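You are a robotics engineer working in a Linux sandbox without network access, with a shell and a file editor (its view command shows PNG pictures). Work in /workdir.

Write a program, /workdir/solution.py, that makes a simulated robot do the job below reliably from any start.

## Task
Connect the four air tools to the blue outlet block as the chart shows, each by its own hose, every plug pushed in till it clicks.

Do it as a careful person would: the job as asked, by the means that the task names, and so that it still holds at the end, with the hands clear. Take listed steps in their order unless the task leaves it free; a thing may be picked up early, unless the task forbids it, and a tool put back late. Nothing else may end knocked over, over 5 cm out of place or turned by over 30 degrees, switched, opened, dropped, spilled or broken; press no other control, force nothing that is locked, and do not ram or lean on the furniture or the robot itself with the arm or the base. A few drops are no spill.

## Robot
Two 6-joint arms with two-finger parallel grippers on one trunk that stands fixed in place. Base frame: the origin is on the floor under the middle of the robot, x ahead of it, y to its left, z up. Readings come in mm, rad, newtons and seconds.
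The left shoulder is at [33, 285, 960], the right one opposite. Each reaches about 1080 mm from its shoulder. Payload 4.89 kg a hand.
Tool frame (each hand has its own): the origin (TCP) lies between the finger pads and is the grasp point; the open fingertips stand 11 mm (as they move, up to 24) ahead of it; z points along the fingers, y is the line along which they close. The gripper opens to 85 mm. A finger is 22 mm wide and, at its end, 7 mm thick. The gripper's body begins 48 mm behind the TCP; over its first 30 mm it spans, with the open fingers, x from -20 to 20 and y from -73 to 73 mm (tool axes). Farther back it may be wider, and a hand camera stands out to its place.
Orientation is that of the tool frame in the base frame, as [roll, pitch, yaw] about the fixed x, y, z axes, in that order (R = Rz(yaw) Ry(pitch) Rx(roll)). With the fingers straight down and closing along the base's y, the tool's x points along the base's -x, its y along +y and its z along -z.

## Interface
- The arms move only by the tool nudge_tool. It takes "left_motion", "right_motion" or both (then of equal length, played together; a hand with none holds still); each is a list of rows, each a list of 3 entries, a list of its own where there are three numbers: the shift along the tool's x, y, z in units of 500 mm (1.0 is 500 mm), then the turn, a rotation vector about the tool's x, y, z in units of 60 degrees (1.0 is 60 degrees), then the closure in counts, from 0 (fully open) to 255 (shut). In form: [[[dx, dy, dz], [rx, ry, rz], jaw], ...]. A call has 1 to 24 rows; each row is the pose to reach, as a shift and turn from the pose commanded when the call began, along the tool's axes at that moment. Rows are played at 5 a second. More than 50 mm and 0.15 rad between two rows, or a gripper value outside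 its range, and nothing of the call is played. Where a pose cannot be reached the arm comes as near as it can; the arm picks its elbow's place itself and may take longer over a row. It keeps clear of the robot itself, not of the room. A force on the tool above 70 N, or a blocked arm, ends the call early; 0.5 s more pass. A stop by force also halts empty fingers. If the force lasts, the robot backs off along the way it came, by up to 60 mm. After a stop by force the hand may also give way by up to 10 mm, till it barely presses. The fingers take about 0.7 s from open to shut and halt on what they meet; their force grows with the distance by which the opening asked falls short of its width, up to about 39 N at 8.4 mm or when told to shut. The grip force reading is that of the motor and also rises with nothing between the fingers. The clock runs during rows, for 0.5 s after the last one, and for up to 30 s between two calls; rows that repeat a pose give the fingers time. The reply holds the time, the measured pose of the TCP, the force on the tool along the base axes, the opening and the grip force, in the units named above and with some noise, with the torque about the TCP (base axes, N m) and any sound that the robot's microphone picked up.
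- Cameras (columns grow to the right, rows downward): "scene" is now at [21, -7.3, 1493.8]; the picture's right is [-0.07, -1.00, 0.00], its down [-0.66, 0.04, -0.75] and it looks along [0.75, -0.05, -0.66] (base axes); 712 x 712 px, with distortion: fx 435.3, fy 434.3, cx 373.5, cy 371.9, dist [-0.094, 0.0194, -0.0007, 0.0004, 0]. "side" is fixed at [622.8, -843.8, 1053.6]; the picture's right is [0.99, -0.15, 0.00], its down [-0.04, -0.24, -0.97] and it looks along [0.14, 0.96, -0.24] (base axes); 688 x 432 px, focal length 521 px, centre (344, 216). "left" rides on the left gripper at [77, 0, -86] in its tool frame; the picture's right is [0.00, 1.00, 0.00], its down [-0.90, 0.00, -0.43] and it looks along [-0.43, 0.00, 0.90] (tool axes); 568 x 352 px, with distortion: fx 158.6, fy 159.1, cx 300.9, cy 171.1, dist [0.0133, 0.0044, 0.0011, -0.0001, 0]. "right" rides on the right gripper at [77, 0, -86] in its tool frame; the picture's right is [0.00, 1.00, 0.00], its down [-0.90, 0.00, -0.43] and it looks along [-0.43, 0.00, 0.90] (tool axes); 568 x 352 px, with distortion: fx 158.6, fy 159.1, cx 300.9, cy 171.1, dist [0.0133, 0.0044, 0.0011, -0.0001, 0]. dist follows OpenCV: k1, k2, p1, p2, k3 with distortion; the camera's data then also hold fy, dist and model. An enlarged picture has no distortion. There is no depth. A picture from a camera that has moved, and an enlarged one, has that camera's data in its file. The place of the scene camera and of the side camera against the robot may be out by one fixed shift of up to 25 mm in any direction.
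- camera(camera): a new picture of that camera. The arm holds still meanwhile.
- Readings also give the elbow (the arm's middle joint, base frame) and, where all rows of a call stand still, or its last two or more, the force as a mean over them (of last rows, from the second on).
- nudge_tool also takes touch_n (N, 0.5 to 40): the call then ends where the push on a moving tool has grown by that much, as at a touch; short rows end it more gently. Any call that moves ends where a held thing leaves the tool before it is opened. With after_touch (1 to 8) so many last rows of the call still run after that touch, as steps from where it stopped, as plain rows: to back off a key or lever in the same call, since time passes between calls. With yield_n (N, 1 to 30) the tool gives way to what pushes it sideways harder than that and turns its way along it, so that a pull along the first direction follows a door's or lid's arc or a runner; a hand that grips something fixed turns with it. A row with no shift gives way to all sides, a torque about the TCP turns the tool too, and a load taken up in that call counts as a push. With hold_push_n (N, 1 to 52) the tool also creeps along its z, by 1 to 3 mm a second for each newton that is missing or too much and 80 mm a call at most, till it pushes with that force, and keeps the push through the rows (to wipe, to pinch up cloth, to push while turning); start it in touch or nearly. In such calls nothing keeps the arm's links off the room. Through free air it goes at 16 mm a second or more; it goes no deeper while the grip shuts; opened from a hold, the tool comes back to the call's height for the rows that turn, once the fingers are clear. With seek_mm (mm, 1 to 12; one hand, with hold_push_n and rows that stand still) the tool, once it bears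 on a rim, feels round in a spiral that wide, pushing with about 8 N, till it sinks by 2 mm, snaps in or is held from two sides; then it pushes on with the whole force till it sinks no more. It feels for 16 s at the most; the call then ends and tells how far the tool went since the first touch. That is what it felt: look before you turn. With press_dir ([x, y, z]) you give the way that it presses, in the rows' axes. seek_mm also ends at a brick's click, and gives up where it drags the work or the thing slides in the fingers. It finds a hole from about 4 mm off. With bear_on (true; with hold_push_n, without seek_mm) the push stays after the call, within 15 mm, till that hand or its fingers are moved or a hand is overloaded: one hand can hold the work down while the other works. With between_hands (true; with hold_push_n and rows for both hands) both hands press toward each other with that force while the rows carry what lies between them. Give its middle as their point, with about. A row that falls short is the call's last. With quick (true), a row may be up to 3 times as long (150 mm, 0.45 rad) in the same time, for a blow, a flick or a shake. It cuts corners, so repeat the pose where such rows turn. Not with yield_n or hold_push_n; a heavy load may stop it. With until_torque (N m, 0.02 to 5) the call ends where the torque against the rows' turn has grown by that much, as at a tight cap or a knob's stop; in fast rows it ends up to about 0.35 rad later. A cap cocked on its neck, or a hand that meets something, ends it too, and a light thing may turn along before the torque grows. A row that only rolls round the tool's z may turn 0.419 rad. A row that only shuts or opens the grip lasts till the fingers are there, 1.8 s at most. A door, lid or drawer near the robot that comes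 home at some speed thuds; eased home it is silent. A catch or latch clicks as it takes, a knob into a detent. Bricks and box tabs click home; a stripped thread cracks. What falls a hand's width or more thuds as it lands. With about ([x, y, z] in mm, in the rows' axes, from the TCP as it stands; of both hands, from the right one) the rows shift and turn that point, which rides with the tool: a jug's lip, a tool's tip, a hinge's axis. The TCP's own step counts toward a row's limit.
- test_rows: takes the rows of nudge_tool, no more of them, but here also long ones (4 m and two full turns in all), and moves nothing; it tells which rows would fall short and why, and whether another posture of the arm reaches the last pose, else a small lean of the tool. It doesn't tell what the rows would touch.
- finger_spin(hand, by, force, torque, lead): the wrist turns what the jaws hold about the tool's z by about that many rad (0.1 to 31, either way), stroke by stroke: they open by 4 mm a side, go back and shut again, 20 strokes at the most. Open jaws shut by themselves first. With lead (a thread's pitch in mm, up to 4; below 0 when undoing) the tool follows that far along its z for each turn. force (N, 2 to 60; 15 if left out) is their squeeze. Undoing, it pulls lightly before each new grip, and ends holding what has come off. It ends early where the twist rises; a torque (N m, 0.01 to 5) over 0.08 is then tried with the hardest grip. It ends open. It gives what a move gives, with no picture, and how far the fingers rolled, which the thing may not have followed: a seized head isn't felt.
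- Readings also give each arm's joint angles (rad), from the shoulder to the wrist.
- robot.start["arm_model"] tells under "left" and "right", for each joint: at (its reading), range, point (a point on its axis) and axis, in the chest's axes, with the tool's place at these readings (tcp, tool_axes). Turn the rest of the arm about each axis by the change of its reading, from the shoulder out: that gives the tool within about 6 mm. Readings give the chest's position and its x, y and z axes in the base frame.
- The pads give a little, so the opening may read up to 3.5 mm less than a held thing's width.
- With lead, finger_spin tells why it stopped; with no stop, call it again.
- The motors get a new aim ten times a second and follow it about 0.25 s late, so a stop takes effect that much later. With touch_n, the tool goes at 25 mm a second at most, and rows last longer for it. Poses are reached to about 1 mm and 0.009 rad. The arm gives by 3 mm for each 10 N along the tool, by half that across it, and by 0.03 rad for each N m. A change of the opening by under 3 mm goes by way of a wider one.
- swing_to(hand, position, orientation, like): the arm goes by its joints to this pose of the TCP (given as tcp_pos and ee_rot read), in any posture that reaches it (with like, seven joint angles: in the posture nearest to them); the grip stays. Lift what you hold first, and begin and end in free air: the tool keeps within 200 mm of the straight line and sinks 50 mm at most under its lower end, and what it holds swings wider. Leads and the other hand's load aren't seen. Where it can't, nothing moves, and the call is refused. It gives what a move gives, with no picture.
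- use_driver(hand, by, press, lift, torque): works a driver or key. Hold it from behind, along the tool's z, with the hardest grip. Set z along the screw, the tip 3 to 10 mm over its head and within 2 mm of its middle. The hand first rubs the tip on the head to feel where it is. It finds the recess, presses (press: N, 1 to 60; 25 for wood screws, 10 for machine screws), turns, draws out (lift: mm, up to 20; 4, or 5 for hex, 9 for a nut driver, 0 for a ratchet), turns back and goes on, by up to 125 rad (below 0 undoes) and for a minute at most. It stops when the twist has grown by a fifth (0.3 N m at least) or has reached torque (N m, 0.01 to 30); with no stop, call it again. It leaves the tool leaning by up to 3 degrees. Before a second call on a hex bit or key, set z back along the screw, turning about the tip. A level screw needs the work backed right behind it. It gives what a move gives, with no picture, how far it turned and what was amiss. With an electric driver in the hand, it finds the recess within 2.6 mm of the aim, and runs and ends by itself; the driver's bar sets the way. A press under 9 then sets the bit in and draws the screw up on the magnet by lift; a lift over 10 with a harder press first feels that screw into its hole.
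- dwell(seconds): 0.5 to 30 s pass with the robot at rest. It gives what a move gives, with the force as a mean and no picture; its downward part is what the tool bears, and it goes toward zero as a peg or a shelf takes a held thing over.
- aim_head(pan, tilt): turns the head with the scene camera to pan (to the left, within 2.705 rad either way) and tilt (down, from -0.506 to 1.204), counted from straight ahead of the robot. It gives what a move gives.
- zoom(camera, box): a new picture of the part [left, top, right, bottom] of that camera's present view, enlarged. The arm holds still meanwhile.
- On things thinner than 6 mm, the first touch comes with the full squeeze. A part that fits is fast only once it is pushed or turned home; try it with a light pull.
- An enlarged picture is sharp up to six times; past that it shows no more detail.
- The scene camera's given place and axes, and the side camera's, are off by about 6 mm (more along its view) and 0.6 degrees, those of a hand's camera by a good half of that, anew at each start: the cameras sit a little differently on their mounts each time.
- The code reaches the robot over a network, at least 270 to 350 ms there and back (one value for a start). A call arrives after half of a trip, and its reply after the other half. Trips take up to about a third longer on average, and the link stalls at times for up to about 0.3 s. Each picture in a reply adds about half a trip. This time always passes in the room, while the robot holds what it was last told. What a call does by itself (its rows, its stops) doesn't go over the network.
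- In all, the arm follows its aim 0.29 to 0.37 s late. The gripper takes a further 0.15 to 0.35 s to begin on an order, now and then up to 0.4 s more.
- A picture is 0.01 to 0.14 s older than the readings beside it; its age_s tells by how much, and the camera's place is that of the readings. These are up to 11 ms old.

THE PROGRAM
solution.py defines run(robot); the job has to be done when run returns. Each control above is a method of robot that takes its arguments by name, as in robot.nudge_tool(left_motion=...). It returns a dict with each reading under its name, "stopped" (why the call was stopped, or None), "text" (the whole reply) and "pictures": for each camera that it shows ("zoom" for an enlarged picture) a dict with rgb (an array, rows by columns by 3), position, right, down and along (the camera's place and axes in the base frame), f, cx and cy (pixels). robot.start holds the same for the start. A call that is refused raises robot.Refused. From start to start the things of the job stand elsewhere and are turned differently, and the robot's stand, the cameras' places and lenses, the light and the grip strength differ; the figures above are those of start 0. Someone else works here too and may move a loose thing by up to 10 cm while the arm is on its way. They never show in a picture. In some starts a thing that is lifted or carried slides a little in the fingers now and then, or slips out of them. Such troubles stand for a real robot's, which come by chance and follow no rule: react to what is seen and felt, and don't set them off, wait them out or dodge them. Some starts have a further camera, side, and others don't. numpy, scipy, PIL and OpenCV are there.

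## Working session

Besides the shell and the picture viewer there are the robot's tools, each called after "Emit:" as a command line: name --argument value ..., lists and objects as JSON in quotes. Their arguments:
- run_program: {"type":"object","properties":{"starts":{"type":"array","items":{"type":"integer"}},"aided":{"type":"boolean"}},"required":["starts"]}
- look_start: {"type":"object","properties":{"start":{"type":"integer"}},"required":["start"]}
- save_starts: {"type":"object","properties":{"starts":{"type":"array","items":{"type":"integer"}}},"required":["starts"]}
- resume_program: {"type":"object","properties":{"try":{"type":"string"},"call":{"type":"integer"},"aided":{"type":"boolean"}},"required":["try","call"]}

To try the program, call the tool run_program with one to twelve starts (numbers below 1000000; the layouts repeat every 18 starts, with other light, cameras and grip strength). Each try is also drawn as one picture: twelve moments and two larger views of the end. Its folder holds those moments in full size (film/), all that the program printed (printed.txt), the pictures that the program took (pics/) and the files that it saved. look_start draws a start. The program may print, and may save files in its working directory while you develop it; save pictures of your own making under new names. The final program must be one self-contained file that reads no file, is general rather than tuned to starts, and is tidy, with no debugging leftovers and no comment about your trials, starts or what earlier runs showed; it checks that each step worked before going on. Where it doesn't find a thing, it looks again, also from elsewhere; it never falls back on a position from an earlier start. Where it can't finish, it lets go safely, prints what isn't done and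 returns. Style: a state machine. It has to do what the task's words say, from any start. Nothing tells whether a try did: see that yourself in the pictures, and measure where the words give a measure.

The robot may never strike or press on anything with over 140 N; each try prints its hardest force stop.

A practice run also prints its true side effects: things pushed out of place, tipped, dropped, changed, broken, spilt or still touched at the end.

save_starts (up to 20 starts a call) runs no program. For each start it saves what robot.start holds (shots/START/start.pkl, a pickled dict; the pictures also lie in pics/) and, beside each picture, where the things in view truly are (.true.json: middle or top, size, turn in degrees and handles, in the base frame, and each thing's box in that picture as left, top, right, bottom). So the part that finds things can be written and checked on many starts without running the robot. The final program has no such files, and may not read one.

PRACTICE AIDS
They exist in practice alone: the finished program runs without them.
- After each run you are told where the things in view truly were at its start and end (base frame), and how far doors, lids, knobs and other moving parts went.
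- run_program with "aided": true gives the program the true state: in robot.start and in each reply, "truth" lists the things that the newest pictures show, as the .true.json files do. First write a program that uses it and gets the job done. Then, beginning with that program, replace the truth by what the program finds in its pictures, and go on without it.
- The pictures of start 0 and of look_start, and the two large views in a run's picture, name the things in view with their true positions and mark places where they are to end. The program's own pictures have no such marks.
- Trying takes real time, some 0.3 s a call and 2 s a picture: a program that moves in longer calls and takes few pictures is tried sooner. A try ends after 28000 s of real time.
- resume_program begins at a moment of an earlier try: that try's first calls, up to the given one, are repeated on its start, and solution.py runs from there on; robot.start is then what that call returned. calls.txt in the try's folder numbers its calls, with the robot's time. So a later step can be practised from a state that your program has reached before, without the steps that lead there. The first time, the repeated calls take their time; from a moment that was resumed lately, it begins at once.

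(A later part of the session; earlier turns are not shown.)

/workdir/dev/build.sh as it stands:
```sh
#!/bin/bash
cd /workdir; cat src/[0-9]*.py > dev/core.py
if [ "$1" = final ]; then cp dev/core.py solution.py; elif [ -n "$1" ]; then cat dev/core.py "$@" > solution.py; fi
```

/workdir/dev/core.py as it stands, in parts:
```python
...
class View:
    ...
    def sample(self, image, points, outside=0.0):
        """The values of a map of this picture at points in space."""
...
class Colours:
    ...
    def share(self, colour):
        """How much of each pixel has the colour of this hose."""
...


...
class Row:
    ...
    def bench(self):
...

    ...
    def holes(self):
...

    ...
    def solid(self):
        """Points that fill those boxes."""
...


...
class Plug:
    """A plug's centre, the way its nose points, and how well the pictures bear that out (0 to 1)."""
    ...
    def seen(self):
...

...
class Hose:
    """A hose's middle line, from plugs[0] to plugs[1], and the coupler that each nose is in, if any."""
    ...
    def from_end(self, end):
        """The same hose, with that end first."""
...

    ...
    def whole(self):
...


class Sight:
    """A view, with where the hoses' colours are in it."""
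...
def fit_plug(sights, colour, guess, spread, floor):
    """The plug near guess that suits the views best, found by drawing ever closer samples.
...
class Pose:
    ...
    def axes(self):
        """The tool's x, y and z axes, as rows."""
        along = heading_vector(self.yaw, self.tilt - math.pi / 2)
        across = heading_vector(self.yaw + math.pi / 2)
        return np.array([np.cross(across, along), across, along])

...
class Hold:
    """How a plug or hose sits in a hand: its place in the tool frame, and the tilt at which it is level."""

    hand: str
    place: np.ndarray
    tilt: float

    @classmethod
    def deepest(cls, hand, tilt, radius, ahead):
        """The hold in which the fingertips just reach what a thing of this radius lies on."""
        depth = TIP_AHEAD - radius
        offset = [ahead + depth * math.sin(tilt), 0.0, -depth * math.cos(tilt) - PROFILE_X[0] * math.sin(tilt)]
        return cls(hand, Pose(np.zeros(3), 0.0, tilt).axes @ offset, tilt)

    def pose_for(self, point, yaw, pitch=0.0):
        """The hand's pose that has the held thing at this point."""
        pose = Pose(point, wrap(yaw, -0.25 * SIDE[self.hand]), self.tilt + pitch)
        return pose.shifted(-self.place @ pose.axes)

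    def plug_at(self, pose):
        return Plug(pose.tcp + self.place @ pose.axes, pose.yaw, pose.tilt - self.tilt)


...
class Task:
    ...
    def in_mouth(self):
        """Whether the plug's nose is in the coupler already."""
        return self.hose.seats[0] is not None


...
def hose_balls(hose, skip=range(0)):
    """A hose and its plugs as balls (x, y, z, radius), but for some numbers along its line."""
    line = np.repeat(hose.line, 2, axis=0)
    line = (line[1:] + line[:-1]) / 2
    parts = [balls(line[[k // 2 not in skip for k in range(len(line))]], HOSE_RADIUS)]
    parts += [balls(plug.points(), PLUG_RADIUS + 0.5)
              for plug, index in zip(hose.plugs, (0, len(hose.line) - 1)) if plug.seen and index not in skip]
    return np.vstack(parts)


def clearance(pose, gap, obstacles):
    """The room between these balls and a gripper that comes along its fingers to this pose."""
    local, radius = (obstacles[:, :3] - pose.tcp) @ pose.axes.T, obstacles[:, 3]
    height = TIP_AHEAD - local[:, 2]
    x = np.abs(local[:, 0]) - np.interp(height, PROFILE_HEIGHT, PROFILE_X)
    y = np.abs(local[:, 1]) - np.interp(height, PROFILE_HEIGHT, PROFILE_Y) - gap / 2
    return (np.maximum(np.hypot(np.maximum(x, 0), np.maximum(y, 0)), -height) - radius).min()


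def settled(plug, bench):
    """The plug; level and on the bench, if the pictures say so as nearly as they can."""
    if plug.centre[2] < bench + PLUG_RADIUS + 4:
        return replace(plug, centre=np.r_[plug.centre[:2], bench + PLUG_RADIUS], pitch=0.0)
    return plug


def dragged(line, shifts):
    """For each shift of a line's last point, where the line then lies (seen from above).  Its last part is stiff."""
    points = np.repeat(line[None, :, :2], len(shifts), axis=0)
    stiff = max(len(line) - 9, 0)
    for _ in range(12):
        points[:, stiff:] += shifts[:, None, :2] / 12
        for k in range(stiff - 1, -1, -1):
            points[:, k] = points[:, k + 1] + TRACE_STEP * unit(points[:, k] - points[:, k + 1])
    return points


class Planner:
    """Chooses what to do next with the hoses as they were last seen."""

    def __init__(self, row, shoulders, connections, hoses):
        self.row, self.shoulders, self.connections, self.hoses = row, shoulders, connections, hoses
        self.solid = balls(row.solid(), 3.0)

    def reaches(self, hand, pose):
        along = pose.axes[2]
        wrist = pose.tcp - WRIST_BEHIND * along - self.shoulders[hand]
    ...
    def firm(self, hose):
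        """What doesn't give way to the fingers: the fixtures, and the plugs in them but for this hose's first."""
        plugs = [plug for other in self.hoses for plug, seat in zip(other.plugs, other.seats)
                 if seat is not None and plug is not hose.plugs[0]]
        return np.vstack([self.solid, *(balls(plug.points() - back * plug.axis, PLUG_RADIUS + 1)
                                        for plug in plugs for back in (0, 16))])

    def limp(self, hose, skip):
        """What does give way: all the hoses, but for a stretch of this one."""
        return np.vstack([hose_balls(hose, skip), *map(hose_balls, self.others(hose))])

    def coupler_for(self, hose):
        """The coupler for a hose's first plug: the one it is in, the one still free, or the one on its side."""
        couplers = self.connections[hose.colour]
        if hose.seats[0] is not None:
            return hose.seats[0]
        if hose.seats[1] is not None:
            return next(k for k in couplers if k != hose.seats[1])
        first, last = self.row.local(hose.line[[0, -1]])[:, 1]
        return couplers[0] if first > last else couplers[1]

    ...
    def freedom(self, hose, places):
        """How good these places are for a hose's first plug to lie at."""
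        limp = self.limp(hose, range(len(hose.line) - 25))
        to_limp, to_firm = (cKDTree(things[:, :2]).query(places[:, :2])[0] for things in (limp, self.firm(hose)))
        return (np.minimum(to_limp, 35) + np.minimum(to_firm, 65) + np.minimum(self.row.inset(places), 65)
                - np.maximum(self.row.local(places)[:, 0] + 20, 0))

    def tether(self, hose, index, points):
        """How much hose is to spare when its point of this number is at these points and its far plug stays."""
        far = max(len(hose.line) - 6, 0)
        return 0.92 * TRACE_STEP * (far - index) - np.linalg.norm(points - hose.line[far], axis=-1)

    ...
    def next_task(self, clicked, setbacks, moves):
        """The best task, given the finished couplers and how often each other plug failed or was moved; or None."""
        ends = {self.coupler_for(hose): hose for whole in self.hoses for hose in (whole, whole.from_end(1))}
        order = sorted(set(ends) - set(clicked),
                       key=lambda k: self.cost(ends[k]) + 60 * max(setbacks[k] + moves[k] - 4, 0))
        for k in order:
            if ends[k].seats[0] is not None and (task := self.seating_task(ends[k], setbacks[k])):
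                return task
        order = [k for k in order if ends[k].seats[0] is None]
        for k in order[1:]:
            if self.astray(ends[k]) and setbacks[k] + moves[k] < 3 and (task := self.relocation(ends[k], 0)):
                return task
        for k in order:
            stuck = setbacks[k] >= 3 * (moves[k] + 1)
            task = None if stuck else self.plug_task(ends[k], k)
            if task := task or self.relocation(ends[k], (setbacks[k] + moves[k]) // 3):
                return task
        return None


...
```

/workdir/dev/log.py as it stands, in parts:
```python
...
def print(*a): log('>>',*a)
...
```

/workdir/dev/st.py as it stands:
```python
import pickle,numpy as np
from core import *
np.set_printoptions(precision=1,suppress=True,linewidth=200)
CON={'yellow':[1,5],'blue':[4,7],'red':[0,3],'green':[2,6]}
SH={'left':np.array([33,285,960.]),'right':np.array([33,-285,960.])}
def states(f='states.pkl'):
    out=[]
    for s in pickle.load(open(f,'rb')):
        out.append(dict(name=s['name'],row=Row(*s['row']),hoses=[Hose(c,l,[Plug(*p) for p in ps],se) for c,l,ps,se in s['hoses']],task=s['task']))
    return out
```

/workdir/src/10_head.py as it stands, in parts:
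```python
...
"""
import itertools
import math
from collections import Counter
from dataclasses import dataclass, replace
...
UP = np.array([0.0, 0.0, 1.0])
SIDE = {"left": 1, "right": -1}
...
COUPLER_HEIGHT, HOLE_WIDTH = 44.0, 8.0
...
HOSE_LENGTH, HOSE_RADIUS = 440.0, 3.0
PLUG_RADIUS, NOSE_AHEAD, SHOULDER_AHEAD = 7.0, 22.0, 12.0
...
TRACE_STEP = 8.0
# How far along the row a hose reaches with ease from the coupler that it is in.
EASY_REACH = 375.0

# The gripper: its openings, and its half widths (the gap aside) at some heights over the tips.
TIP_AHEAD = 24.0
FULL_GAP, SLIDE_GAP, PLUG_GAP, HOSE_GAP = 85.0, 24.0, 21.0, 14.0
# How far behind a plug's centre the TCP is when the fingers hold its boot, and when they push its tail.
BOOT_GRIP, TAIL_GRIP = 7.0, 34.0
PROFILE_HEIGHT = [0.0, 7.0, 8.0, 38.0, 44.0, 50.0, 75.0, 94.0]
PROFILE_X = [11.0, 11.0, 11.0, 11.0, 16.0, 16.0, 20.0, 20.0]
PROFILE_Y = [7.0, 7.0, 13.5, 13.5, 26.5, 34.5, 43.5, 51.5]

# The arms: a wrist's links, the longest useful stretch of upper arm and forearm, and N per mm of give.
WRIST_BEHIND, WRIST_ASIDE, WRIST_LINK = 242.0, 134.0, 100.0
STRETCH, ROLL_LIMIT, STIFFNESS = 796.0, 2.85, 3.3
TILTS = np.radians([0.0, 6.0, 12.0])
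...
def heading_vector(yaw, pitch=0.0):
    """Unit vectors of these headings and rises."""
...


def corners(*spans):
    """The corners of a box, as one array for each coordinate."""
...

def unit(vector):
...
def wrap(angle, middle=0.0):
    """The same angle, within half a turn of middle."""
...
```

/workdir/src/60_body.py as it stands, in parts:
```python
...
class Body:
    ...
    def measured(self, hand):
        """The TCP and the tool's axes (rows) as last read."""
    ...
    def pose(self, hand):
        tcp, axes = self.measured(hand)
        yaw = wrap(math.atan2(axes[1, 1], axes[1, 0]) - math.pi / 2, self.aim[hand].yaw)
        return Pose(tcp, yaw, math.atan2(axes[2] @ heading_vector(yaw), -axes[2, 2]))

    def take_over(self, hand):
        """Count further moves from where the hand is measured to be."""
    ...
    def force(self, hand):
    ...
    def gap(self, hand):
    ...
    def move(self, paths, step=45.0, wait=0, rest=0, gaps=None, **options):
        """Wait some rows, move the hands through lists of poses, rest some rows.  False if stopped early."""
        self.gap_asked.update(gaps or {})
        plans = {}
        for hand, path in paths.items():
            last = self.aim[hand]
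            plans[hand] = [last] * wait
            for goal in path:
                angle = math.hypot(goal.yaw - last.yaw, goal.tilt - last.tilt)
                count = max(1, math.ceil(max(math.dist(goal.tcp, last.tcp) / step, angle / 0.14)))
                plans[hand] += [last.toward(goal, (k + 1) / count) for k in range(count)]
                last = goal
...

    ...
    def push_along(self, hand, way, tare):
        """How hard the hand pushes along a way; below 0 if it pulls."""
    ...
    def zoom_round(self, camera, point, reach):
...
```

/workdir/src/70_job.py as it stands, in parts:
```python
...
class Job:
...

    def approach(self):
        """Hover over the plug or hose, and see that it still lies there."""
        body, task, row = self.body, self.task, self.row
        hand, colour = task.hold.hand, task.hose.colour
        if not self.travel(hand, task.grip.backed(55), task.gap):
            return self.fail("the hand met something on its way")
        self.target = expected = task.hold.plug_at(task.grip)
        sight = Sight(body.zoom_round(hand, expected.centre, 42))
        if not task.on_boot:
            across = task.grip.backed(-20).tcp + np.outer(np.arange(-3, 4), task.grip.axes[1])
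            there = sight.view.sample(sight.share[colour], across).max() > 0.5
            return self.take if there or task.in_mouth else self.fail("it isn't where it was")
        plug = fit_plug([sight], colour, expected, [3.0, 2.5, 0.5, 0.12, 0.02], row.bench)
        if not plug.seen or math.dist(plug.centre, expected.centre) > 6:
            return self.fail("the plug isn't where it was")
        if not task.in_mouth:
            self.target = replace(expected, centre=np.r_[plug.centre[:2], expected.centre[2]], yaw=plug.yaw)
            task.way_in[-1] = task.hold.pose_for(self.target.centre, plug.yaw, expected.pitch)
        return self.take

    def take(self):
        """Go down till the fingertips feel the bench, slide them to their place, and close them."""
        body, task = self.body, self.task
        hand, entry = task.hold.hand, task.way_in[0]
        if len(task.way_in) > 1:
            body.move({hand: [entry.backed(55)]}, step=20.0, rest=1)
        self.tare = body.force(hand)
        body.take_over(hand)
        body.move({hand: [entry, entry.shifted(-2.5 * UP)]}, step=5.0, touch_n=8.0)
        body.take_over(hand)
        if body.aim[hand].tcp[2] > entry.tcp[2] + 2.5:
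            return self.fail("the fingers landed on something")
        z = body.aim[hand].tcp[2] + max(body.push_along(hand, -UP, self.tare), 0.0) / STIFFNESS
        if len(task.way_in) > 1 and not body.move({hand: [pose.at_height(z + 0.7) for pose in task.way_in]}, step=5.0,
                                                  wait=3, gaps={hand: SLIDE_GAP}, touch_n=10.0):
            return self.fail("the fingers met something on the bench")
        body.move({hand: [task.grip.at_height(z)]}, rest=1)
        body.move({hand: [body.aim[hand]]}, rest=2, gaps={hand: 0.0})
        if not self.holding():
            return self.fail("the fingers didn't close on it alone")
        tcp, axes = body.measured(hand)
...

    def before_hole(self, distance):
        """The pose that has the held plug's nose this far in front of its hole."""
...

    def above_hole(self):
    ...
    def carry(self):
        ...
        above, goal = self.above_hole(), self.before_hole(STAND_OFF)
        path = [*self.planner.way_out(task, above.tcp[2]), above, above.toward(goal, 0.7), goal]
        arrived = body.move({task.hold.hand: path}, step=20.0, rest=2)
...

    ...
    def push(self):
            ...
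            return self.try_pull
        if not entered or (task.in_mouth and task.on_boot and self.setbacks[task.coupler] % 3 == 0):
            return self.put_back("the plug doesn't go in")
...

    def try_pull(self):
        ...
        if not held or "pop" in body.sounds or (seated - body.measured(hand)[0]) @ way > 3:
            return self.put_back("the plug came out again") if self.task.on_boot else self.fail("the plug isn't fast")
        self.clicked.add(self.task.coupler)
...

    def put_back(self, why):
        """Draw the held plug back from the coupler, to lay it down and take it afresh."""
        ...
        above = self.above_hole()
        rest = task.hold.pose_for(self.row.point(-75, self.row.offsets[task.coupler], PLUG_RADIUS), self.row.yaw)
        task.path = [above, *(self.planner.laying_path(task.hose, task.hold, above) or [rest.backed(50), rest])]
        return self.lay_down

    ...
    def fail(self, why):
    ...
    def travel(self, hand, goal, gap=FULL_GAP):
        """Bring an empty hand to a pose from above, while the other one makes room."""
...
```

```bash
cd /workdir/src; python - <<'E'
import re
h=open('10_head.py').read()
h=h.replace('''import itertools
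import math
''','''import functools
import itertools
import math
''')
h=h.replace('''# How far along the row a hose reaches with ease from the coupler that it is in.
EASY_REACH = 375.0
''','''# How far a hose's free plug can lie from the spot before the coupler that it is in.
TAUT_CHORD = 405.0
''')
h=h.replace('''FULL_GAP, SLIDE_GAP, PLUG_GAP, HOSE_GAP = 85.0, 24.0, 21.0, 14.0
# How far behind a plug's centre the TCP is when the fingers hold its boot, and when they push its tail.
BOOT_GRIP, TAIL_GRIP = 7.0, 34.0
PROFILE_HEIGHT = [0.0, 7.0, 8.0, 38.0, 44.0, 50.0, 75.0, 94.0]
PROFILE_X = [11.0, 11.0, 11.0, 11.0, 16.0, 16.0, 20.0, 20.0]
PROFILE_Y = [7.0, 7.0, 13.5, 13.5, 26.5, 34.5, 43.5, 51.5]
''','''FULL_GAP, MOUTH_GAP, PLUG_GAP, HOSE_GAP = 85.0, 30.0, 21.0, 14.0
PROFILE_HEIGHT = [0.0, 7.0, 8.0, 38.0, 44.0, 50.0, 82.0]
PROFILE_X = [11.0, 11.0, 11.0, 11.0, 16.0, 17.0, 21.0]
PROFILE_Y = [7.0, 7.0, 13.5, 13.5, 26.5, 35.0, 61.0]
# Grips on a plug, the best first: how far behind its centre, the hand's lean (degrees), and how far
# the fingertips stay short of the bench.  Only the firm ones will do for pushing it in.
FIRM_GRIPS = [(7, 0, 0), (7, 15, 0), (7, -15, 0), (12, 0, 0), (7, 0, 3.5), (12, 15, 0), (12, -15, 0), (12, 0, 3.5)]
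LIGHT_GRIPS = [(behind, lean, short) for lean, short in ((0, 0), (15, 0), (-15, 0), (0, 3.5), (0, 7), (22, 0), (-22, 0),
                                                        (15, 3.5), (-15, 3.5), (30, 0), (-30, 0))
               for behind in (0, 7, 14, -7)]
''')
open('10_head.py','w').write(h)
E
cat > 55_plan.py <<'E'
# ---------------------------------------------------------------------------------------
# Poses and grips
# ---------------------------------------------------------------------------------------

@dataclass
class Pose:
    """A place of the TCP.  The hand faces along yaw, its camera behind; its tips are tilted ahead and lean left."""

    tcp: np.ndarray
    yaw: float = 0.0
    tilt: float = 0.0
    lean: float = 0.0

    @functools.cached_property
    def axes(self):
        """The tool's x, y and z axes, as rows."""
        return Rotation.from_euler("ZXY", [self.yaw, self.lean, math.pi - self.tilt]).as_matrix().T

    @property
    def angles(self):
        return np.array([self.yaw, self.tilt, self.lean])

    def shifted(self, shift):
        return replace(self, tcp=self.tcp + shift)

    def at_height(self, z):
        return self.shifted((z - self.tcp[2]) * UP)

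    def backed(self, distance):
        return self.shifted(-distance * self.axes[2])

    def toward(self, other, part):
        return Pose(self.tcp + part * (other.tcp - self.tcp), *(self.angles + part * (other.angles - self.angles)))


@dataclass
class Hold:
    """How a plug or hose sits in a hand: its place in the tool frame, and the tilt at which it is level."""

    hand: str
    place: np.ndarray
    tilt: float

    @classmethod
    def deepest(cls, hand, radius, ahead=0.0, tilt=0.0, lean=0.0):
        """The hold in which the shut fingers just reach what a thing of this radius lies on."""
        depth = TIP_AHEAD - (radius - (radius + PROFILE_Y[0]) * abs(math.sin(lean))) / math.cos(lean)
        offset = [ahead + depth * math.sin(tilt), 0.0, -depth * math.cos(tilt) - PROFILE_X[0] * math.sin(tilt)]
        return cls(hand, Pose(np.zeros(3), 0.0, tilt).axes @ offset, tilt)

    def pose_for(self, point, yaw, pitch=0.0, lean=0.0):
        """The hand's pose that has the held thing at this point."""
        pose = Pose(point, wrap(yaw, -0.25 * SIDE[self.hand]), self.tilt + pitch, lean)
        return pose.shifted(-self.place @ pose.axes)

    def plug_at(self, pose):
        return Plug(pose.tcp + self.place @ pose.axes, pose.yaw, pose.tilt - self.tilt)


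@dataclass
class Task:
    """A grip, come to with the fingers open by gap, for the sake of a hose's first plug and its coupler.

    A firm grip takes the plug to the coupler, a light one to a free place.  With a path, the hose is drawn along that.
    """

    hose: Hose
    coupler: int
    hold: Hold
    grip: Pose
    gap: float
    firm: bool = False
    path: list = None

    @property
    def on_plug(self):
        return self.gap > HOSE_GAP

    @property
    def in_mouth(self):
        """Whether the plug's nose is in the coupler already."""
        return self.hose.seats[0] is not None


def balls(points, radius):
    return np.column_stack([points, np.full(len(points), radius)])


def hose_balls(hose, skip=range(0)):
    """A hose and its plugs as balls (x, y, z, radius), but for some numbers along its line."""
    line = np.repeat(hose.line, 2, axis=0)
    line = (line[1:] + line[:-1]) / 2
    parts = [balls(line[[k // 2 not in skip for k in range(len(line))]], HOSE_RADIUS)]
    parts += [balls(plug.points(), PLUG_RADIUS + 0.5)
              for plug, index in zip(hose.plugs, (0, len(hose.line) - 1)) if plug.seen and index not in skip]
    return np.vstack(parts)


def clearance(pose, gap, obstacles):
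    """The room between these balls and a gripper that comes along its fingers to this pose."""
    local, radius = (obstacles[:, :3] - pose.tcp) @ pose.axes.T, obstacles[:, 3]
    height = TIP_AHEAD - local[:, 2]
    x = np.abs(local[:, 0]) - np.interp(height, PROFILE_HEIGHT, PROFILE_X)
    y = np.abs(local[:, 1]) - np.interp(height, PROFILE_HEIGHT, PROFILE_Y) - gap / 2
    return (np.maximum(np.hypot(np.maximum(x, 0), np.maximum(y, 0)), -height) - radius).min(initial=100.0)


def within(obstacles, point, distance):
    return obstacles[np.linalg.norm(obstacles[:, :2] - point[:2], axis=1) < distance]


def settled(plug, bench):
    """The plug; level and on the bench, if the pictures say so as nearly as they can."""
    if plug.centre[2] < bench + PLUG_RADIUS + 4:
        return replace(plug, centre=np.r_[plug.centre[:2], bench + PLUG_RADIUS], pitch=0.0)
    return plug


def dragged(line, shifts):
    """For each shift of a line's last point, where the line then lies (seen from above).  Its last part is stiff."""
    points = np.repeat(line[None, :, :2], len(shifts), axis=0)
    stiff = max(len(line) - 11, 0)
    for _ in range(12):
        points[:, stiff:] += shifts[:, None, :2] / 12
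        for k in range(stiff - 1, -1, -1):
            points[:, k] = points[:, k + 1] + math.dist(*line[k:k + 2, :2]) * unit(points[:, k] - points[:, k + 1])
    return points


# ---------------------------------------------------------------------------------------
# Planning
# ---------------------------------------------------------------------------------------

class Planner:
    """Chooses what to do next with the hoses as they were last seen."""

    def __init__(self, row, shoulders, connections, hoses):
        self.row, self.shoulders, self.connections, self.hoses = row, shoulders, connections, hoses
        self.solid = balls(row.solid(), 3.0)

    def reaches(self, hand, pose):
        along = pose.axes[2]
        wrist = pose.tcp - WRIST_BEHIND * along - self.shoulders[hand]
        swing = math.atan2(wrist[1], wrist[0]) + SIDE[hand] * math.asin(WRIST_ASIDE / math.hypot(*wrist[:2]))
        outward = heading_vector(swing)
        link = unit(np.cross(heading_vector(swing + math.pi / 2), along))
        arm = wrist - math.copysign(WRIST_LINK, link @ outward) * link
        return math.hypot(arm @ outward, arm[2]) < STRETCH and abs(pose.yaw - swing) < ROLL_LIMIT

    def others(self, hose):
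        return [other for other in self.hoses if other.colour != hose.colour]

    def rigid(self, hose):
        """What doesn't give way to the fingers: the fixtures, and the plugs in them but for this hose's first."""
        plugs = [plug for other in self.hoses for plug, seat in zip(other.plugs, other.seats)
                 if seat is not None and plug is not hose.plugs[0]]
        return np.vstack([self.solid, *(balls(plug.points() - back * plug.axis, PLUG_RADIUS + 1)
                                        for plug in plugs for back in (0, 16))])

    def limp(self, hose, skip):
        """What does give way: all the hoses, but for a stretch of this one."""
        return np.vstack([hose_balls(hose, skip), *map(hose_balls, self.others(hose))])

    def coupler_for(self, hose):
        """The coupler for a hose's first plug: the one it is in, the one still free, or the one on its side."""
        couplers = self.connections[hose.colour]
        if hose.seats[0] is not None:
            return hose.seats[0]
        if hose.seats[1] is not None:
            return next(k for k in couplers if k != hose.seats[1])
        first, last = self.row.local(hose.line[[0, -1]])[:, 1]
        return couplers[0] if first > last else couplers[1]

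    # Getting hold of a plug ------------------------------------------------------------

    def reaching_holds(self, plug, behind, lean=0.0, coupler=None):
        """The holds and poses in which one hand reaches this plug and that coupler, the handiest first."""
        left = plug.centre[1] + self.row.holes[coupler][1] if coupler is not None else plug.centre[1]
        for tilt, hand in itertools.product(TILTS, sorted(SIDE, key=lambda hand: -SIDE[hand] * left)):
            hold = Hold.deepest(hand, PLUG_RADIUS, behind, tilt, lean)
            poses = [hold.pose_for(plug.centre, plug.yaw, plug.pitch, lean)]
            if coupler is not None:
                poses.append(hold.pose_for(self.row.holes[coupler], self.row.yaw))
            if all(self.reaches(hand, pose) and self.reaches(hand, pose.backed(70)) for pose in poses):
                yield hold, poses[0]

    def plug_task(self, hose, plug, rigid, limp, kinds=(True, False)):
        """The best task in which the fingers get at a hose's first plug, lying like this among these things; or None."""
        coupler = self.coupler_for(hose)
        rigid, limp = within(rigid, plug.centre, 130), within(limp, plug.centre, 90)
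        for firm in kinds:
            for behind, lean, short in FIRM_GRIPS if firm else LIGHT_GRIPS:
                lean = math.radians(lean)
                upright = Hold.deepest("left", PLUG_RADIUS, behind, 0.0, lean).pose_for(plug.centre, plug.yaw, plug.pitch, lean)
                if clearance(upright.backed(short), PLUG_GAP, limp) > 0.5:
                    for hold, grip in self.reaching_holds(plug, behind, lean, coupler if firm else None):
                        if clearance(grip, PLUG_GAP, rigid) > 1:
                            return Task(hose, coupler, hold, grip, PLUG_GAP, firm)
                        break
        return None

    def taking_task(self, hose):
        """The task that takes a hose's first plug where it lies, or pushes it home if it is in its coupler; or None."""
        plug = hose.plugs[0]
        if hose.seats[0] is not None:
            holds = self.reaching_holds(replace(plug, yaw=self.row.yaw, pitch=0.0), FIRM_GRIPS[0][0])
            return next((Task(hose, hose.seats[0], hold, grip, MOUTH_GAP, True) for hold, grip in holds), None)
        if not plug.seen or abs(plug.pitch) > 0.6:
            return None
        return self.plug_task(hose, settled(plug, self.row.bench), self.rigid(hose), self.limp(hose, range(20)))

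    def way_out(self, task, grip, z):
        """The poses that draw a gripped plug out from under other things and bring it to z, in front of the couplers."""
        heading, way, rigid = heading_vector(grip.yaw), [grip], self.rigid(task.hose)
        cover = np.vstack([rigid, self.limp(task.hose, range(20))])
        cover = cKDTree(cover[cover[:, 2] > task.hold.plug_at(grip).centre[2] + 4, :2])
        for _ in range(6):
            nose = task.hold.plug_at(way[-1]).points()[4:] + 7 * heading
            back = way[-1].shifted(-8 * heading)
            if cover.query(nose[:, :2])[0].min() > 9 or clearance(back, 2 * PLUG_RADIUS, rigid) < 2:
                break
            way.append(back)
        lifted = way[-1].backed(max(z - grip.tcp[2], 10.0))
        ahead = max(self.row.local(task.hold.plug_at(lifted).centre)[0] + 50, 0.0) * self.row.axes[0]
        return [*(pose.shifted(1.5 * UP) for pose in way[1:]), lifted, lifted.shifted(-ahead).at_height(z)]

    # Making room -------------------------------------------------------------------------

    def freedom(self, hose, places):
        """How good these places are for a hose's first plug to lie at."""
        limp = self.limp(hose, range(len(hose.line) - 25))
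        to_limp, to_rigid = (cKDTree(things[:, :2]).query(places[:, :2])[0] for things in (limp, self.rigid(hose)))
        return (1.5 * np.minimum(to_limp, 35) + 0.7 * np.minimum(to_rigid, 60) + np.minimum(self.row.inset(places), 65)
                - np.maximum(self.row.local(places)[:, 0] + 20, 0))

    def tether(self, hose, index, points):
        """How much hose is to spare when its point of this number is at these points and its far plug stays."""
        far = max(len(hose.line) - 6, 0)
        return 0.92 * TRACE_STEP * (far - index) - np.linalg.norm(points - hose.line[far], axis=-1)

    def laying_path(self, task, start):
        """The poses that lay a task's plug, carried at this pose, at a free place nearby where it can be gripped well."""
        row, hose, hold = self.row, task.hose, task.hold
        seated, held = hose.seats[1] is not None, hold.plug_at(start).centre
        places = row.point(*corners(np.arange(-170, -29, 10), np.arange(-380, 381, 10)), PLUG_RADIUS)
        ways = unit((places - (hose.line[-20:][0] if seated else hose.line[-1])) * [1, 1, 0])
        spare = self.tether(hose, 0, places)
        merit = (self.freedom(hose, places) - 0.2 * np.linalg.norm((places - held)[:, :2], axis=1)
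                 - 0.1 * np.abs(spare) - 1000 * (seated & (spare < 0)))
        rigid, limp, choices = self.rigid(hose), self.limp(hose, range(len(hose.line) - 25)), []
        for index in np.argsort(-merit)[:60]:
            plug = Plug(places[index], math.atan2(ways[index, 1], ways[index, 0]))
            spot = hold.pose_for(plug.centre, plug.yaw)
            if self.reaches(hold.hand, spot) and clearance(spot, PLUG_GAP + 4, rigid) > 1:
                choices.append([spot.at_height(start.tcp[2]), spot])
                if self.plug_task(hose, plug, rigid, limp, (True,)):
                    return choices[-1]
        spot = hold.pose_for(row.point(-90, row.local(held)[1], PLUG_RADIUS), row.yaw)
        return choices[0] if choices else [spot.at_height(start.tcp[2]), spot]

    def hose_grips(self, hose):
        """Where the fingers get at a hose, from its first plug on: the number along its line, and the task's grip."""
        rigid, coupler, index = self.rigid(hose), self.coupler_for(hose), 4
        while index < len(hose.line) - (12 if hose.seats[1] is not None else 5):
            way = unit(hose.line[index - 1] - hose.line[index + 1])
            point = hose.line[index] - UP * np.clip(hose.line[index, 2] - self.row.bench - HOSE_RADIUS, 0, 3)
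            limp = self.limp(hose, range(index - 6, index + 7))
            hands = sorted(SIDE, key=lambda hand: -SIDE[hand] * point[1])
            for hand, turn in itertools.product(hands, (0.0, math.pi)):
                hold = Hold.deepest(hand, HOSE_RADIUS)
                grip = hold.pose_for(point, math.atan2(way[1], way[0]) + turn)
                if (abs(way[2]) < 0.45 and self.row.inset(point) > 5 and self.reaches(hand, grip.backed(30))
                        and clearance(grip, HOSE_GAP, limp) > 1.5 and clearance(grip, HOSE_GAP, rigid) > 2):
                    yield index, Task(hose, coupler, hold, grip, HOSE_GAP)
                    index += 1 + index // 4
                    break
            index += 1
        if hose.seats[1] is None and (task := self.taking_task(hose.from_end(1))):
            yield len(hose.line) - 1, replace(task, hose=hose, coupler=coupler, firm=False)

    def drawings(self, index, task):
        """Some good ways to draw a hose, gripped at this number, low over the bench to free its plug: (merit, task)."""
        row, hose, grip = self.row, task.hose, task.grip
        shifts = corners(*[np.arange(-180, 181, 15)] * 2, (0,)).T
        lines = dragged(hose.line[:index + 1], shifts)
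        places = np.column_stack([lines[:, 0], np.full(len(lines), row.bench + PLUG_RADIUS)])
        lengths = np.linalg.norm(shifts, axis=1)
        pushed = unit(shifts) @ unit(hose.line[index - 2] - hose.line[index])
        spare = self.tether(hose, index, hose.line[index] + shifts)
        limp = self.limp(hose, range(len(hose.line)))
        swept = grip.tcp[:2] + shifts[:, None, :2] * np.linspace(0, 1, 12)[:, None]
        met = cKDTree(limp[limp[:, 2] > grip.tcp[2] - 8, :2]).query(swept)[0] < 16
        merit = (self.freedom(hose, places) - 0.2 * lengths - 0.05 * TRACE_STEP * min(index, 30)
                 - 0.5 * np.where(met.any(1), lengths * (1 - met.argmax(1) / 12), 0.0))
        if hose.seats[1] is None:
            merit -= np.maximum(55 - row.inset(hose.line[-1] + shifts), 0)
        else:
            merit -= 0.2 * np.maximum(spare - self.tether(hose, index, hose.line[index]), 0)
        useful = ((np.linalg.norm((places - hose.line[0])[:, :2], axis=1) > 28) & ((pushed < 0.1) | (index < 10))
                  & (row.inset(grip.tcp + shifts) > 50) & ((spare > 0) | (hose.seats[1] is None)))
        rigid, limp = within(self.rigid(hose), grip.tcp, 350), self.limp(hose, range(max(index, 20)))
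        for k in np.flatnonzero(useful)[np.argsort(-merit[useful])[:10]]:
            path = [grip.shifted(part * shifts[k]) for part in np.linspace(0, 1, 6)]
            if (self.reaches(task.hold.hand, path[-1].backed(40))
                    and all(clearance(pose, task.gap, rigid) > 1 for pose in path)):
                way = lines[k, 0] - lines[k, 2]
                after = self.plug_task(hose, Plug(places[k], math.atan2(way[1], way[0])), self.rigid(hose), limp)
                yield (merit[k] + (40 + 25 * after.firm if after else 0),
                       replace(task, path=[path[0].backed(18), path[-1].backed(18), path[-1]]))

    def drawing_task(self, hose, spurned):
        """A task that draws a hose till its first plug lies free, passing over so many better ones; or None."""
        choices = [max(self.drawings(index, task), key=lambda choice: choice[0], default=None)
                   for index, task in self.hose_grips(hose)]
        choices = sorted(filter(None, choices), key=lambda choice: -choice[0])
        return choices[spurned % len(choices)][1] if choices else None

    # The order of the work ---------------------------------------------------------------

    def foreseen(self, hose):
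        """Roughly how a hose will lie once its first plug is connected."""
        row, coupler, far = self.row, self.coupler_for(hose), hose.plugs[1]
        near = row.point(-SHOULDER_AHEAD, row.offsets[coupler], COUPLER_HEIGHT)
        if hose.seats[1] is None:
            slack = TAUT_CHORD - math.dist(far.centre[:2], row.point(-60, row.offsets[coupler], 0)[:2])
            outward = unit((hose.line[-1] - hose.line[-20:][0]) * [1, 1, 0])
            far = replace(far, centre=far.centre + min(slack, 0.42 * slack) * outward)
        bulges, t = np.arange(0, 400, 10)[:, None, None] * row.axes[0], np.linspace(0, 1, 60)[:, None]
        bends = near - bulges, (near if hose.seats[1] is None else far.centre) - bulges
        lines = (1 - t) ** 3 * near + 3 * (1 - t) * t * ((1 - t) * bends[0] + t * bends[1]) + t ** 3 * far.centre
        line = lines[np.abs(np.linalg.norm(np.diff(lines, axis=1), axis=2).sum(1) - HOSE_LENGTH - 30).argmin()]
        far = replace(far, yaw=math.atan2(*(line[-1] - line[-2])[1::-1]))
        return Hose(hose.colour, line, [Plug(near, row.yaw), far], [coupler, hose.seats[1]])

    def hindrance(self, hose, other):
        """How much trouble another hose makes when a hose's first plug is to be connected."""
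        row = self.row
        (_, left, _), (_, far, _) = row.local(hose.line[[0, -1]])
        goal = row.offsets[self.coupler_for(hose)]
        trouble = np.interp(np.linalg.norm((other.line - hose.line[0])[:, :2], axis=1).min(), [10, 50], [1.0, 0.0])
        for leg in (row.offsets[seat] for seat in other.seats if seat is not None):
            if (left - leg) * (goal - leg) < 0 and (left - leg) * (far - leg) < 0:
                trouble += 0.004 * abs(goal - leg)  # The hose gets hooked round the other one.
        return trouble

    def upset(self, hose, other):
        """How risky it is to lift a hose's first plug with regard to another hose that may lie on top of it."""
        apart, nearest = cKDTree(hose.line[:40, :2]).query(other.line[:, :2])
        loose = [plug.centre for plug, seat in zip(other.plugs, other.seats) if seat is None]
        if not loose or not np.any((apart < 7) & (other.line[:, 2] > hose.line[nearest, 2] + 2)):
            return 0.0
        return len(loose) * np.interp(self.row.inset(np.array(loose)).min(), [45, 110], [0.9, 0.1])

    def outlook(self, ends):
        """For each of these loose ends, the least trouble that the rest of the job makes if it is connected first."""
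        @functools.cache
        def lying(coupler, done):
            """The hose that belongs to this coupler, that end first, once those of its couplers are done."""
            hose = ends[coupler]
            if not done:
                return hose
            if coupler not in done:
                return self.foreseen(hose.from_end(1)).from_end(1)
            return self.foreseen(lying(coupler, done - {coupler}))

        @functools.cache
        def own_trouble(coupler, done):
            hose, inset = lying(coupler, done), self.row.inset(lying(coupler, done | {coupler}).line).min()
            trouble = np.interp(inset, [-10, 30], [0.4, 0.0])
            if done:
                task = self.plug_task(hose, settled(hose.plugs[0], self.row.bench), self.solid, self.solid[:0])
                trouble += 0.6 if task is None else 0.3 * (not task.firm)
            return trouble

        @functools.cache
        def pair_trouble(coupler, done, other, other_done):
            pair = lying(coupler, done), lying(other, other_done)
            return self.hindrance(*pair) + (0.0 if done or other_done else self.upset(*pair))

        @functools.cache
        def trouble(coupler, done):
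            def of(k):
                return done.intersection(self.connections[ends[k].colour])

            rest = [k for k in loose if k not in done and k != coupler]
            others = {ends[k].colour: k for k in ends if ends[k].colour != ends[coupler].colour}.values()
            waiting = [self.row.inset(lying(k, of(k)).line[0]) for k in rest]
            return (own_trouble(coupler, of(coupler)) + np.interp(waiting, [10, 25, 50], [2.0, 0.3, 0.0]).sum()
                    + sum(pair_trouble(coupler, of(coupler), k, of(k)) for k in others)
                    + 0.95 * min((trouble(k, done | {coupler}) for k in rest), default=0.0))

        loose = [k for k in ends if ends[k].seats[0] is None]
        return {k: trouble(k, frozenset()) for k in loose}

    def next_task(self, clicked, setbacks, moves):
        """The best task, given the finished couplers and how often each other plug failed or was moved; or None."""
        ends = {self.coupler_for(hose): hose for whole in self.hoses for hose in (whole, whole.from_end(1))}
        tasks = {k: self.taking_task(hose) for k, hose in ends.items() if k not in clicked}
        for task in tasks.values():
            if task and task.in_mouth:
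                return task
        costs = {k: cost + 0.4 * max(setbacks[k] + moves[k] - 2, 0) + (0.2 * (not tasks[k].firm) if tasks[k] else 0.6)
                 for k, cost in self.outlook(ends).items()}
        for k in sorted(costs, key=costs.get):
            stuck = setbacks[k] >= 2 * (moves[k] + 1)
            if task := (None if stuck else tasks[k]) or self.drawing_task(ends[k], (setbacks[k] + moves[k]) // 3) or tasks[k]:
                return task
        return None


E
python - <<'E'
b=open('60_body.py').read()
b=b.replace('''        return Pose(tcp, yaw, math.atan2(axes[2] @ heading_vector(yaw), -axes[2, 2]))
''','''        return Pose(tcp, yaw, math.asin(axes[2] @ heading_vector(yaw)), math.asin(axes[1, 2]))
''')
b=b.replace('''                angle = math.hypot(goal.yaw - last.yaw, goal.tilt - last.tilt)
''','''                angle = math.dist(goal.angles, last.angles)
''')
b=b.replace("angle / 0.14)","angle / 0.13)")
open('60_body.py','w').write(b)
j=open('70_job.py').read()
a=j.index('    def approach(self):'); z=j.index('    def before_hole(self')
j=j[:a]+'''    def approach(self):
        """Hover over the plug or hose, and see that it still lies there."""
        body, task, row = self.body, self.task, self.row
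        hand, colour = task.hold.hand, task.hose.colour
        if not self.travel(hand, task.grip.backed(55), task.gap):
            return self.fail("the hand met something on its way")
        self.target = expected = task.hold.plug_at(task.grip)
        sight = Sight(body.zoom_round(hand, expected.centre, 42))
        if not task.on_plug:
            across = expected.centre + np.outer(np.arange(-3, 4), task.grip.axes[1])
            there = sight.view.sample(sight.share[colour], across).max() > 0.5
            return self.take if there else self.fail("it isn't where it was")
        plug = fit_plug([sight], colour, expected, [3.0, 2.5, 0.5, 0.12, 0.02], row.bench)
        if plug.quality < 0.3 or math.dist(plug.centre, expected.centre) > 6:
            return self.fail("the plug isn't where it was")
        if not task.in_mouth:
            self.target = replace(expected, centre=np.r_[plug.centre[:2], expected.centre[2]], yaw=plug.yaw)
            task.grip = task.hold.pose_for(self.target.centre, plug.yaw, expected.pitch, task.grip.lean)
        return self.take

    def take(self):
        """Go down till the fingertips feel the bench or what lies on it, and close them."""
        body, task = self.body, self.task
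        hand, grip, along = task.hold.hand, task.grip, task.grip.axes[2]
        self.tare = body.force(hand)
        body.take_over(hand)
        body.move({hand: [grip.backed(30), grip.backed(-2.5)]}, step=5.0, touch_n=8.0)
        body.take_over(hand)
        short = ((grip.tcp - body.aim[hand].tcp) @ along + max(body.push_along(hand, along, self.tare), 0.0) / STIFFNESS
                 - (task.gap / 2 - PLUG_RADIUS) * abs(math.tan(grip.lean)))
        if short > (8.0 if task.on_plug else 2.5):
            return self.fail("the fingers landed on something")
        body.move({hand: [grip.backed(short + 0.5 * (short > 3))]}, rest=1)
        body.move({hand: [body.aim[hand]]}, rest=2, gaps={hand: 0.0})
        if not self.holding():
            return self.fail("the fingers didn't close on it alone")
        tcp, axes = body.measured(hand)
        task.hold = replace(task.hold, place=axes @ (self.target.centre + 0.7 * UP - tcp) * [1, 0, 1])
        if task.path or task.in_mouth:
            return self.push if task.in_mouth else self.lay_down
        deep = TIP_AHEAD - task.hold.place[2] > 2.5 or self.moves[task.coupler] > 1
        return self.carry if task.firm and deep else self.set_aside

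    def holding(self):
        low, high = (11.0, 17.5) if self.task.on_plug else (1.5, 7.5)
        return low < self.body.gap(self.task.hold.hand) < high

    def set_aside(self):
        """Lift a plug that is only lightly held, to lay it where it can be gripped well."""
        task = self.task
        way = self.planner.way_out(task, self.body.aim[task.hold.hand], self.above_hole().tcp[2])
        task.path = [*way, *self.planner.laying_path(task, way[-1])]
        return self.lay_down

'''+j[z:]
j=j.replace("path = [*self.planner.way_out(task, above.tcp[2]), above,","path = [*self.planner.way_out(task, body.aim[task.hold.hand], above.tcp[2]), above,")
j=j.replace("if not entered or (task.in_mouth and task.on_boot and self.setbacks[task.coupler] % 3 == 0):","if not entered or (task.in_mouth and self.setbacks[task.coupler] % 2 == 0):")
j=j.replace('''self.put_back("the plug came out again") if self.task.on_boot else self.fail("the plug isn't fast")''','''self.put_back("the plug came out again")''')
j=j.replace('''        rest = task.hold.pose_for(self.row.point(-75, self.row.offsets[task.coupler], PLUG_RADIUS), self.row.yaw)
        task.path = [above, *(self.planner.laying_path(task.hose, task.hold, above) or [rest.backed(50), rest])]
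''','''        task.path = [above, *self.planner.laying_path(task, above)]
''')
open('70_job.py','w').write(j)
E
cd ../dev; ./build.sh; cat > t12.py <<'E'
from st import *
import sys,time,glob
S=states(sys.argv[1] if sys.argv[1].endswith('pkl') else 'states.pkl')
import re
for s in S:
    if not any(re.fullmatch(a,s['name']) for a in sys.argv[1:]): continue
    row=s['row']; P=Planner(row,SH,CON,s['hoses']); t0=time.time()
    cl={k for h in s['hoses'] for k in h.seats if k is not None}
    t=P.next_task(cl,Counter(),Counter()); dt=time.time()-t0
    ends={P.coupler_for(h):h for w in P.hoses for h in (w,w.from_end(1))}
    o=P.outlook(ends); cs=[]
    for k in sorted(o):
        q=P.taking_task(ends[k]); cs.append('%s%d:%.1f%s'%(ends[k].colour[0],k,o[k],'X' if q is None else ('' if q.firm else 'L')+('/%.0f'%math.degrees(q.grip.lean) if q.grip.lean else '')))
    print(s['name'],' '.join(cs),'=>',t and (t.hose.colour[0],t.coupler,t.hold.hand[0],round(math.degrees(t.hold.tilt)),'plug' if t.on_plug else 'hose',row.local(t.grip.tcp).round().tolist()[:2],t.path and row.local(t.path[-1].tcp).round().tolist()[:2]),'%.1fs'%dt)
E
OMP_NUM_THREADS=1 python t12.py '13.*:0' '12.2[124]:0'
```

```text
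12.21:0 r0:1.9 y1:4.2 g2:3.6/-15 r3:3.2L/22 b4:1.6 y5:4.0 g6:3.5 b7:2.6 => ('b', 4, 'r', 0, 'plug', [-187.0, 152.0], None) 0.1s
12.22:0 r0:2.3 y1:3.0/-15 g2:1.8 r3:1.8X b4:3.7 y5:1.7 g6:2.5 b7:2.3 => ('y', 5, 'r', 0, 'plug', [-129.0, -268.0], None) 0.1s
12.24:0 r0:1.9 y1:1.7/-15 g2:1.0 r3:1.3 b4:0.9 y5:1.2 g6:2.2/-15 b7:1.4 => ('b', 4, 'l', 0, 'plug', [-180.0, 152.0], None) 0.1s
13.23:0 r0:3.2/-15 y1:2.4 g2:2.3L r3:2.4 b4:2.1 y5:1.9L/30 g6:1.7 b7:2.5/15 => ('g', 6, 'r', 0, 'plug', [-170.0, -304.0], None) 0.2s
13.25:0 r0:2.1 y1:1.6L/-30 g2:1.4 r3:3.6L/30 b4:0.8 y5:1.3 g6:2.7 b7:2.7L/15 => ('b', 4, 'l', 0, 'plug', [-179.0, 160.0], None) 0.2s
13.26:0 r0:2.7X y1:3.9/-15 g2:1.5 r3:2.3/15 b4:1.2 y5:1.2 g6:2.0 b7:3.6X => ('y', 5, 'r', 0, 'plug', [-0.0, -288.0], None) 0.2s
13.27:0 r0:2.4 y1:2.6/-15 g2:1.8 r3:1.6/15 b4:1.4 y5:1.6 g6:1.8 b7:1.8 => ('b', 4, 'l', 0, 'plug', [-187.0, 289.0], None) 0.1s
13.28:0 r0:3.0L y1:2.7 g2:2.1 r3:1.1 b4:1.8 y5:1.7 g6:3.4 b7:3.9X => ('r', 3, 'r', 0, 'plug', [-126.0, -284.0], None) 0.2s
13.29:0 r0:1.7 y1:2.2 g2:1.3 r3:1.6/15 b4:1.7 y5:2.8 g6:2.7 b7:1.6 => ('g', 2, 'l', 0, 'plug', [-179.0, 265.0], None) 0.1s
13.30:0 r0:0.9X y1:1.4 g2:2.7 r3:1.1 b4:0.4 y5:1.1 g6:3.1 b7:1.7 => ('b', 4, 'l', 0, 'plug', [-196.0, 179.0], None) 0.1s
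13.31:0 r0:1.1 y1:2.1L/-22 g2:1.3 r3:1.9/15 b4:0.9 y5:1.0 g6:2.5 b7:1.8 => ('b', 4, 'l', 0, 'plug', [-190.0, 167.0], None) 0.2s
13.32:0 r0:1.9L/-30 y1:2.5/15 g2:1.6 r3:2.8L b4:1.1 y5:2.6 g6:1.9 b7:2.3 => ('b', 4, 'l', 0, 'plug', [-128.0, 162.0], None) 0.1s
13.33:0 r0:2.7 y1:3.0X g2:2.1 r3:2.3X b4:2.8 y5:2.3 g6:3.9L b7:3.4 => ('g', 2, 'l', 0, 'plug', [-159.0, 231.0], None) 0.2s
13.34:0 r0:3.1 y1:2.3 g2:1.9 r3:1.1L/30 b4:1.1 y5:2.0X g6:2.7 b7:3.6L/-30 => ('b', 4, 'l', 0, 'plug', [-187.0, 277.0], None) 0.2s
13.35:0 r0:1.8 y1:2.4/-15 g2:2.1 r3:1.5X b4:1.2 y5:1.5 g6:2.2 b7:1.9 => ('b', 4, 'r', 0, 'plug', [-198.0, 179.0], None) 0.2s
```

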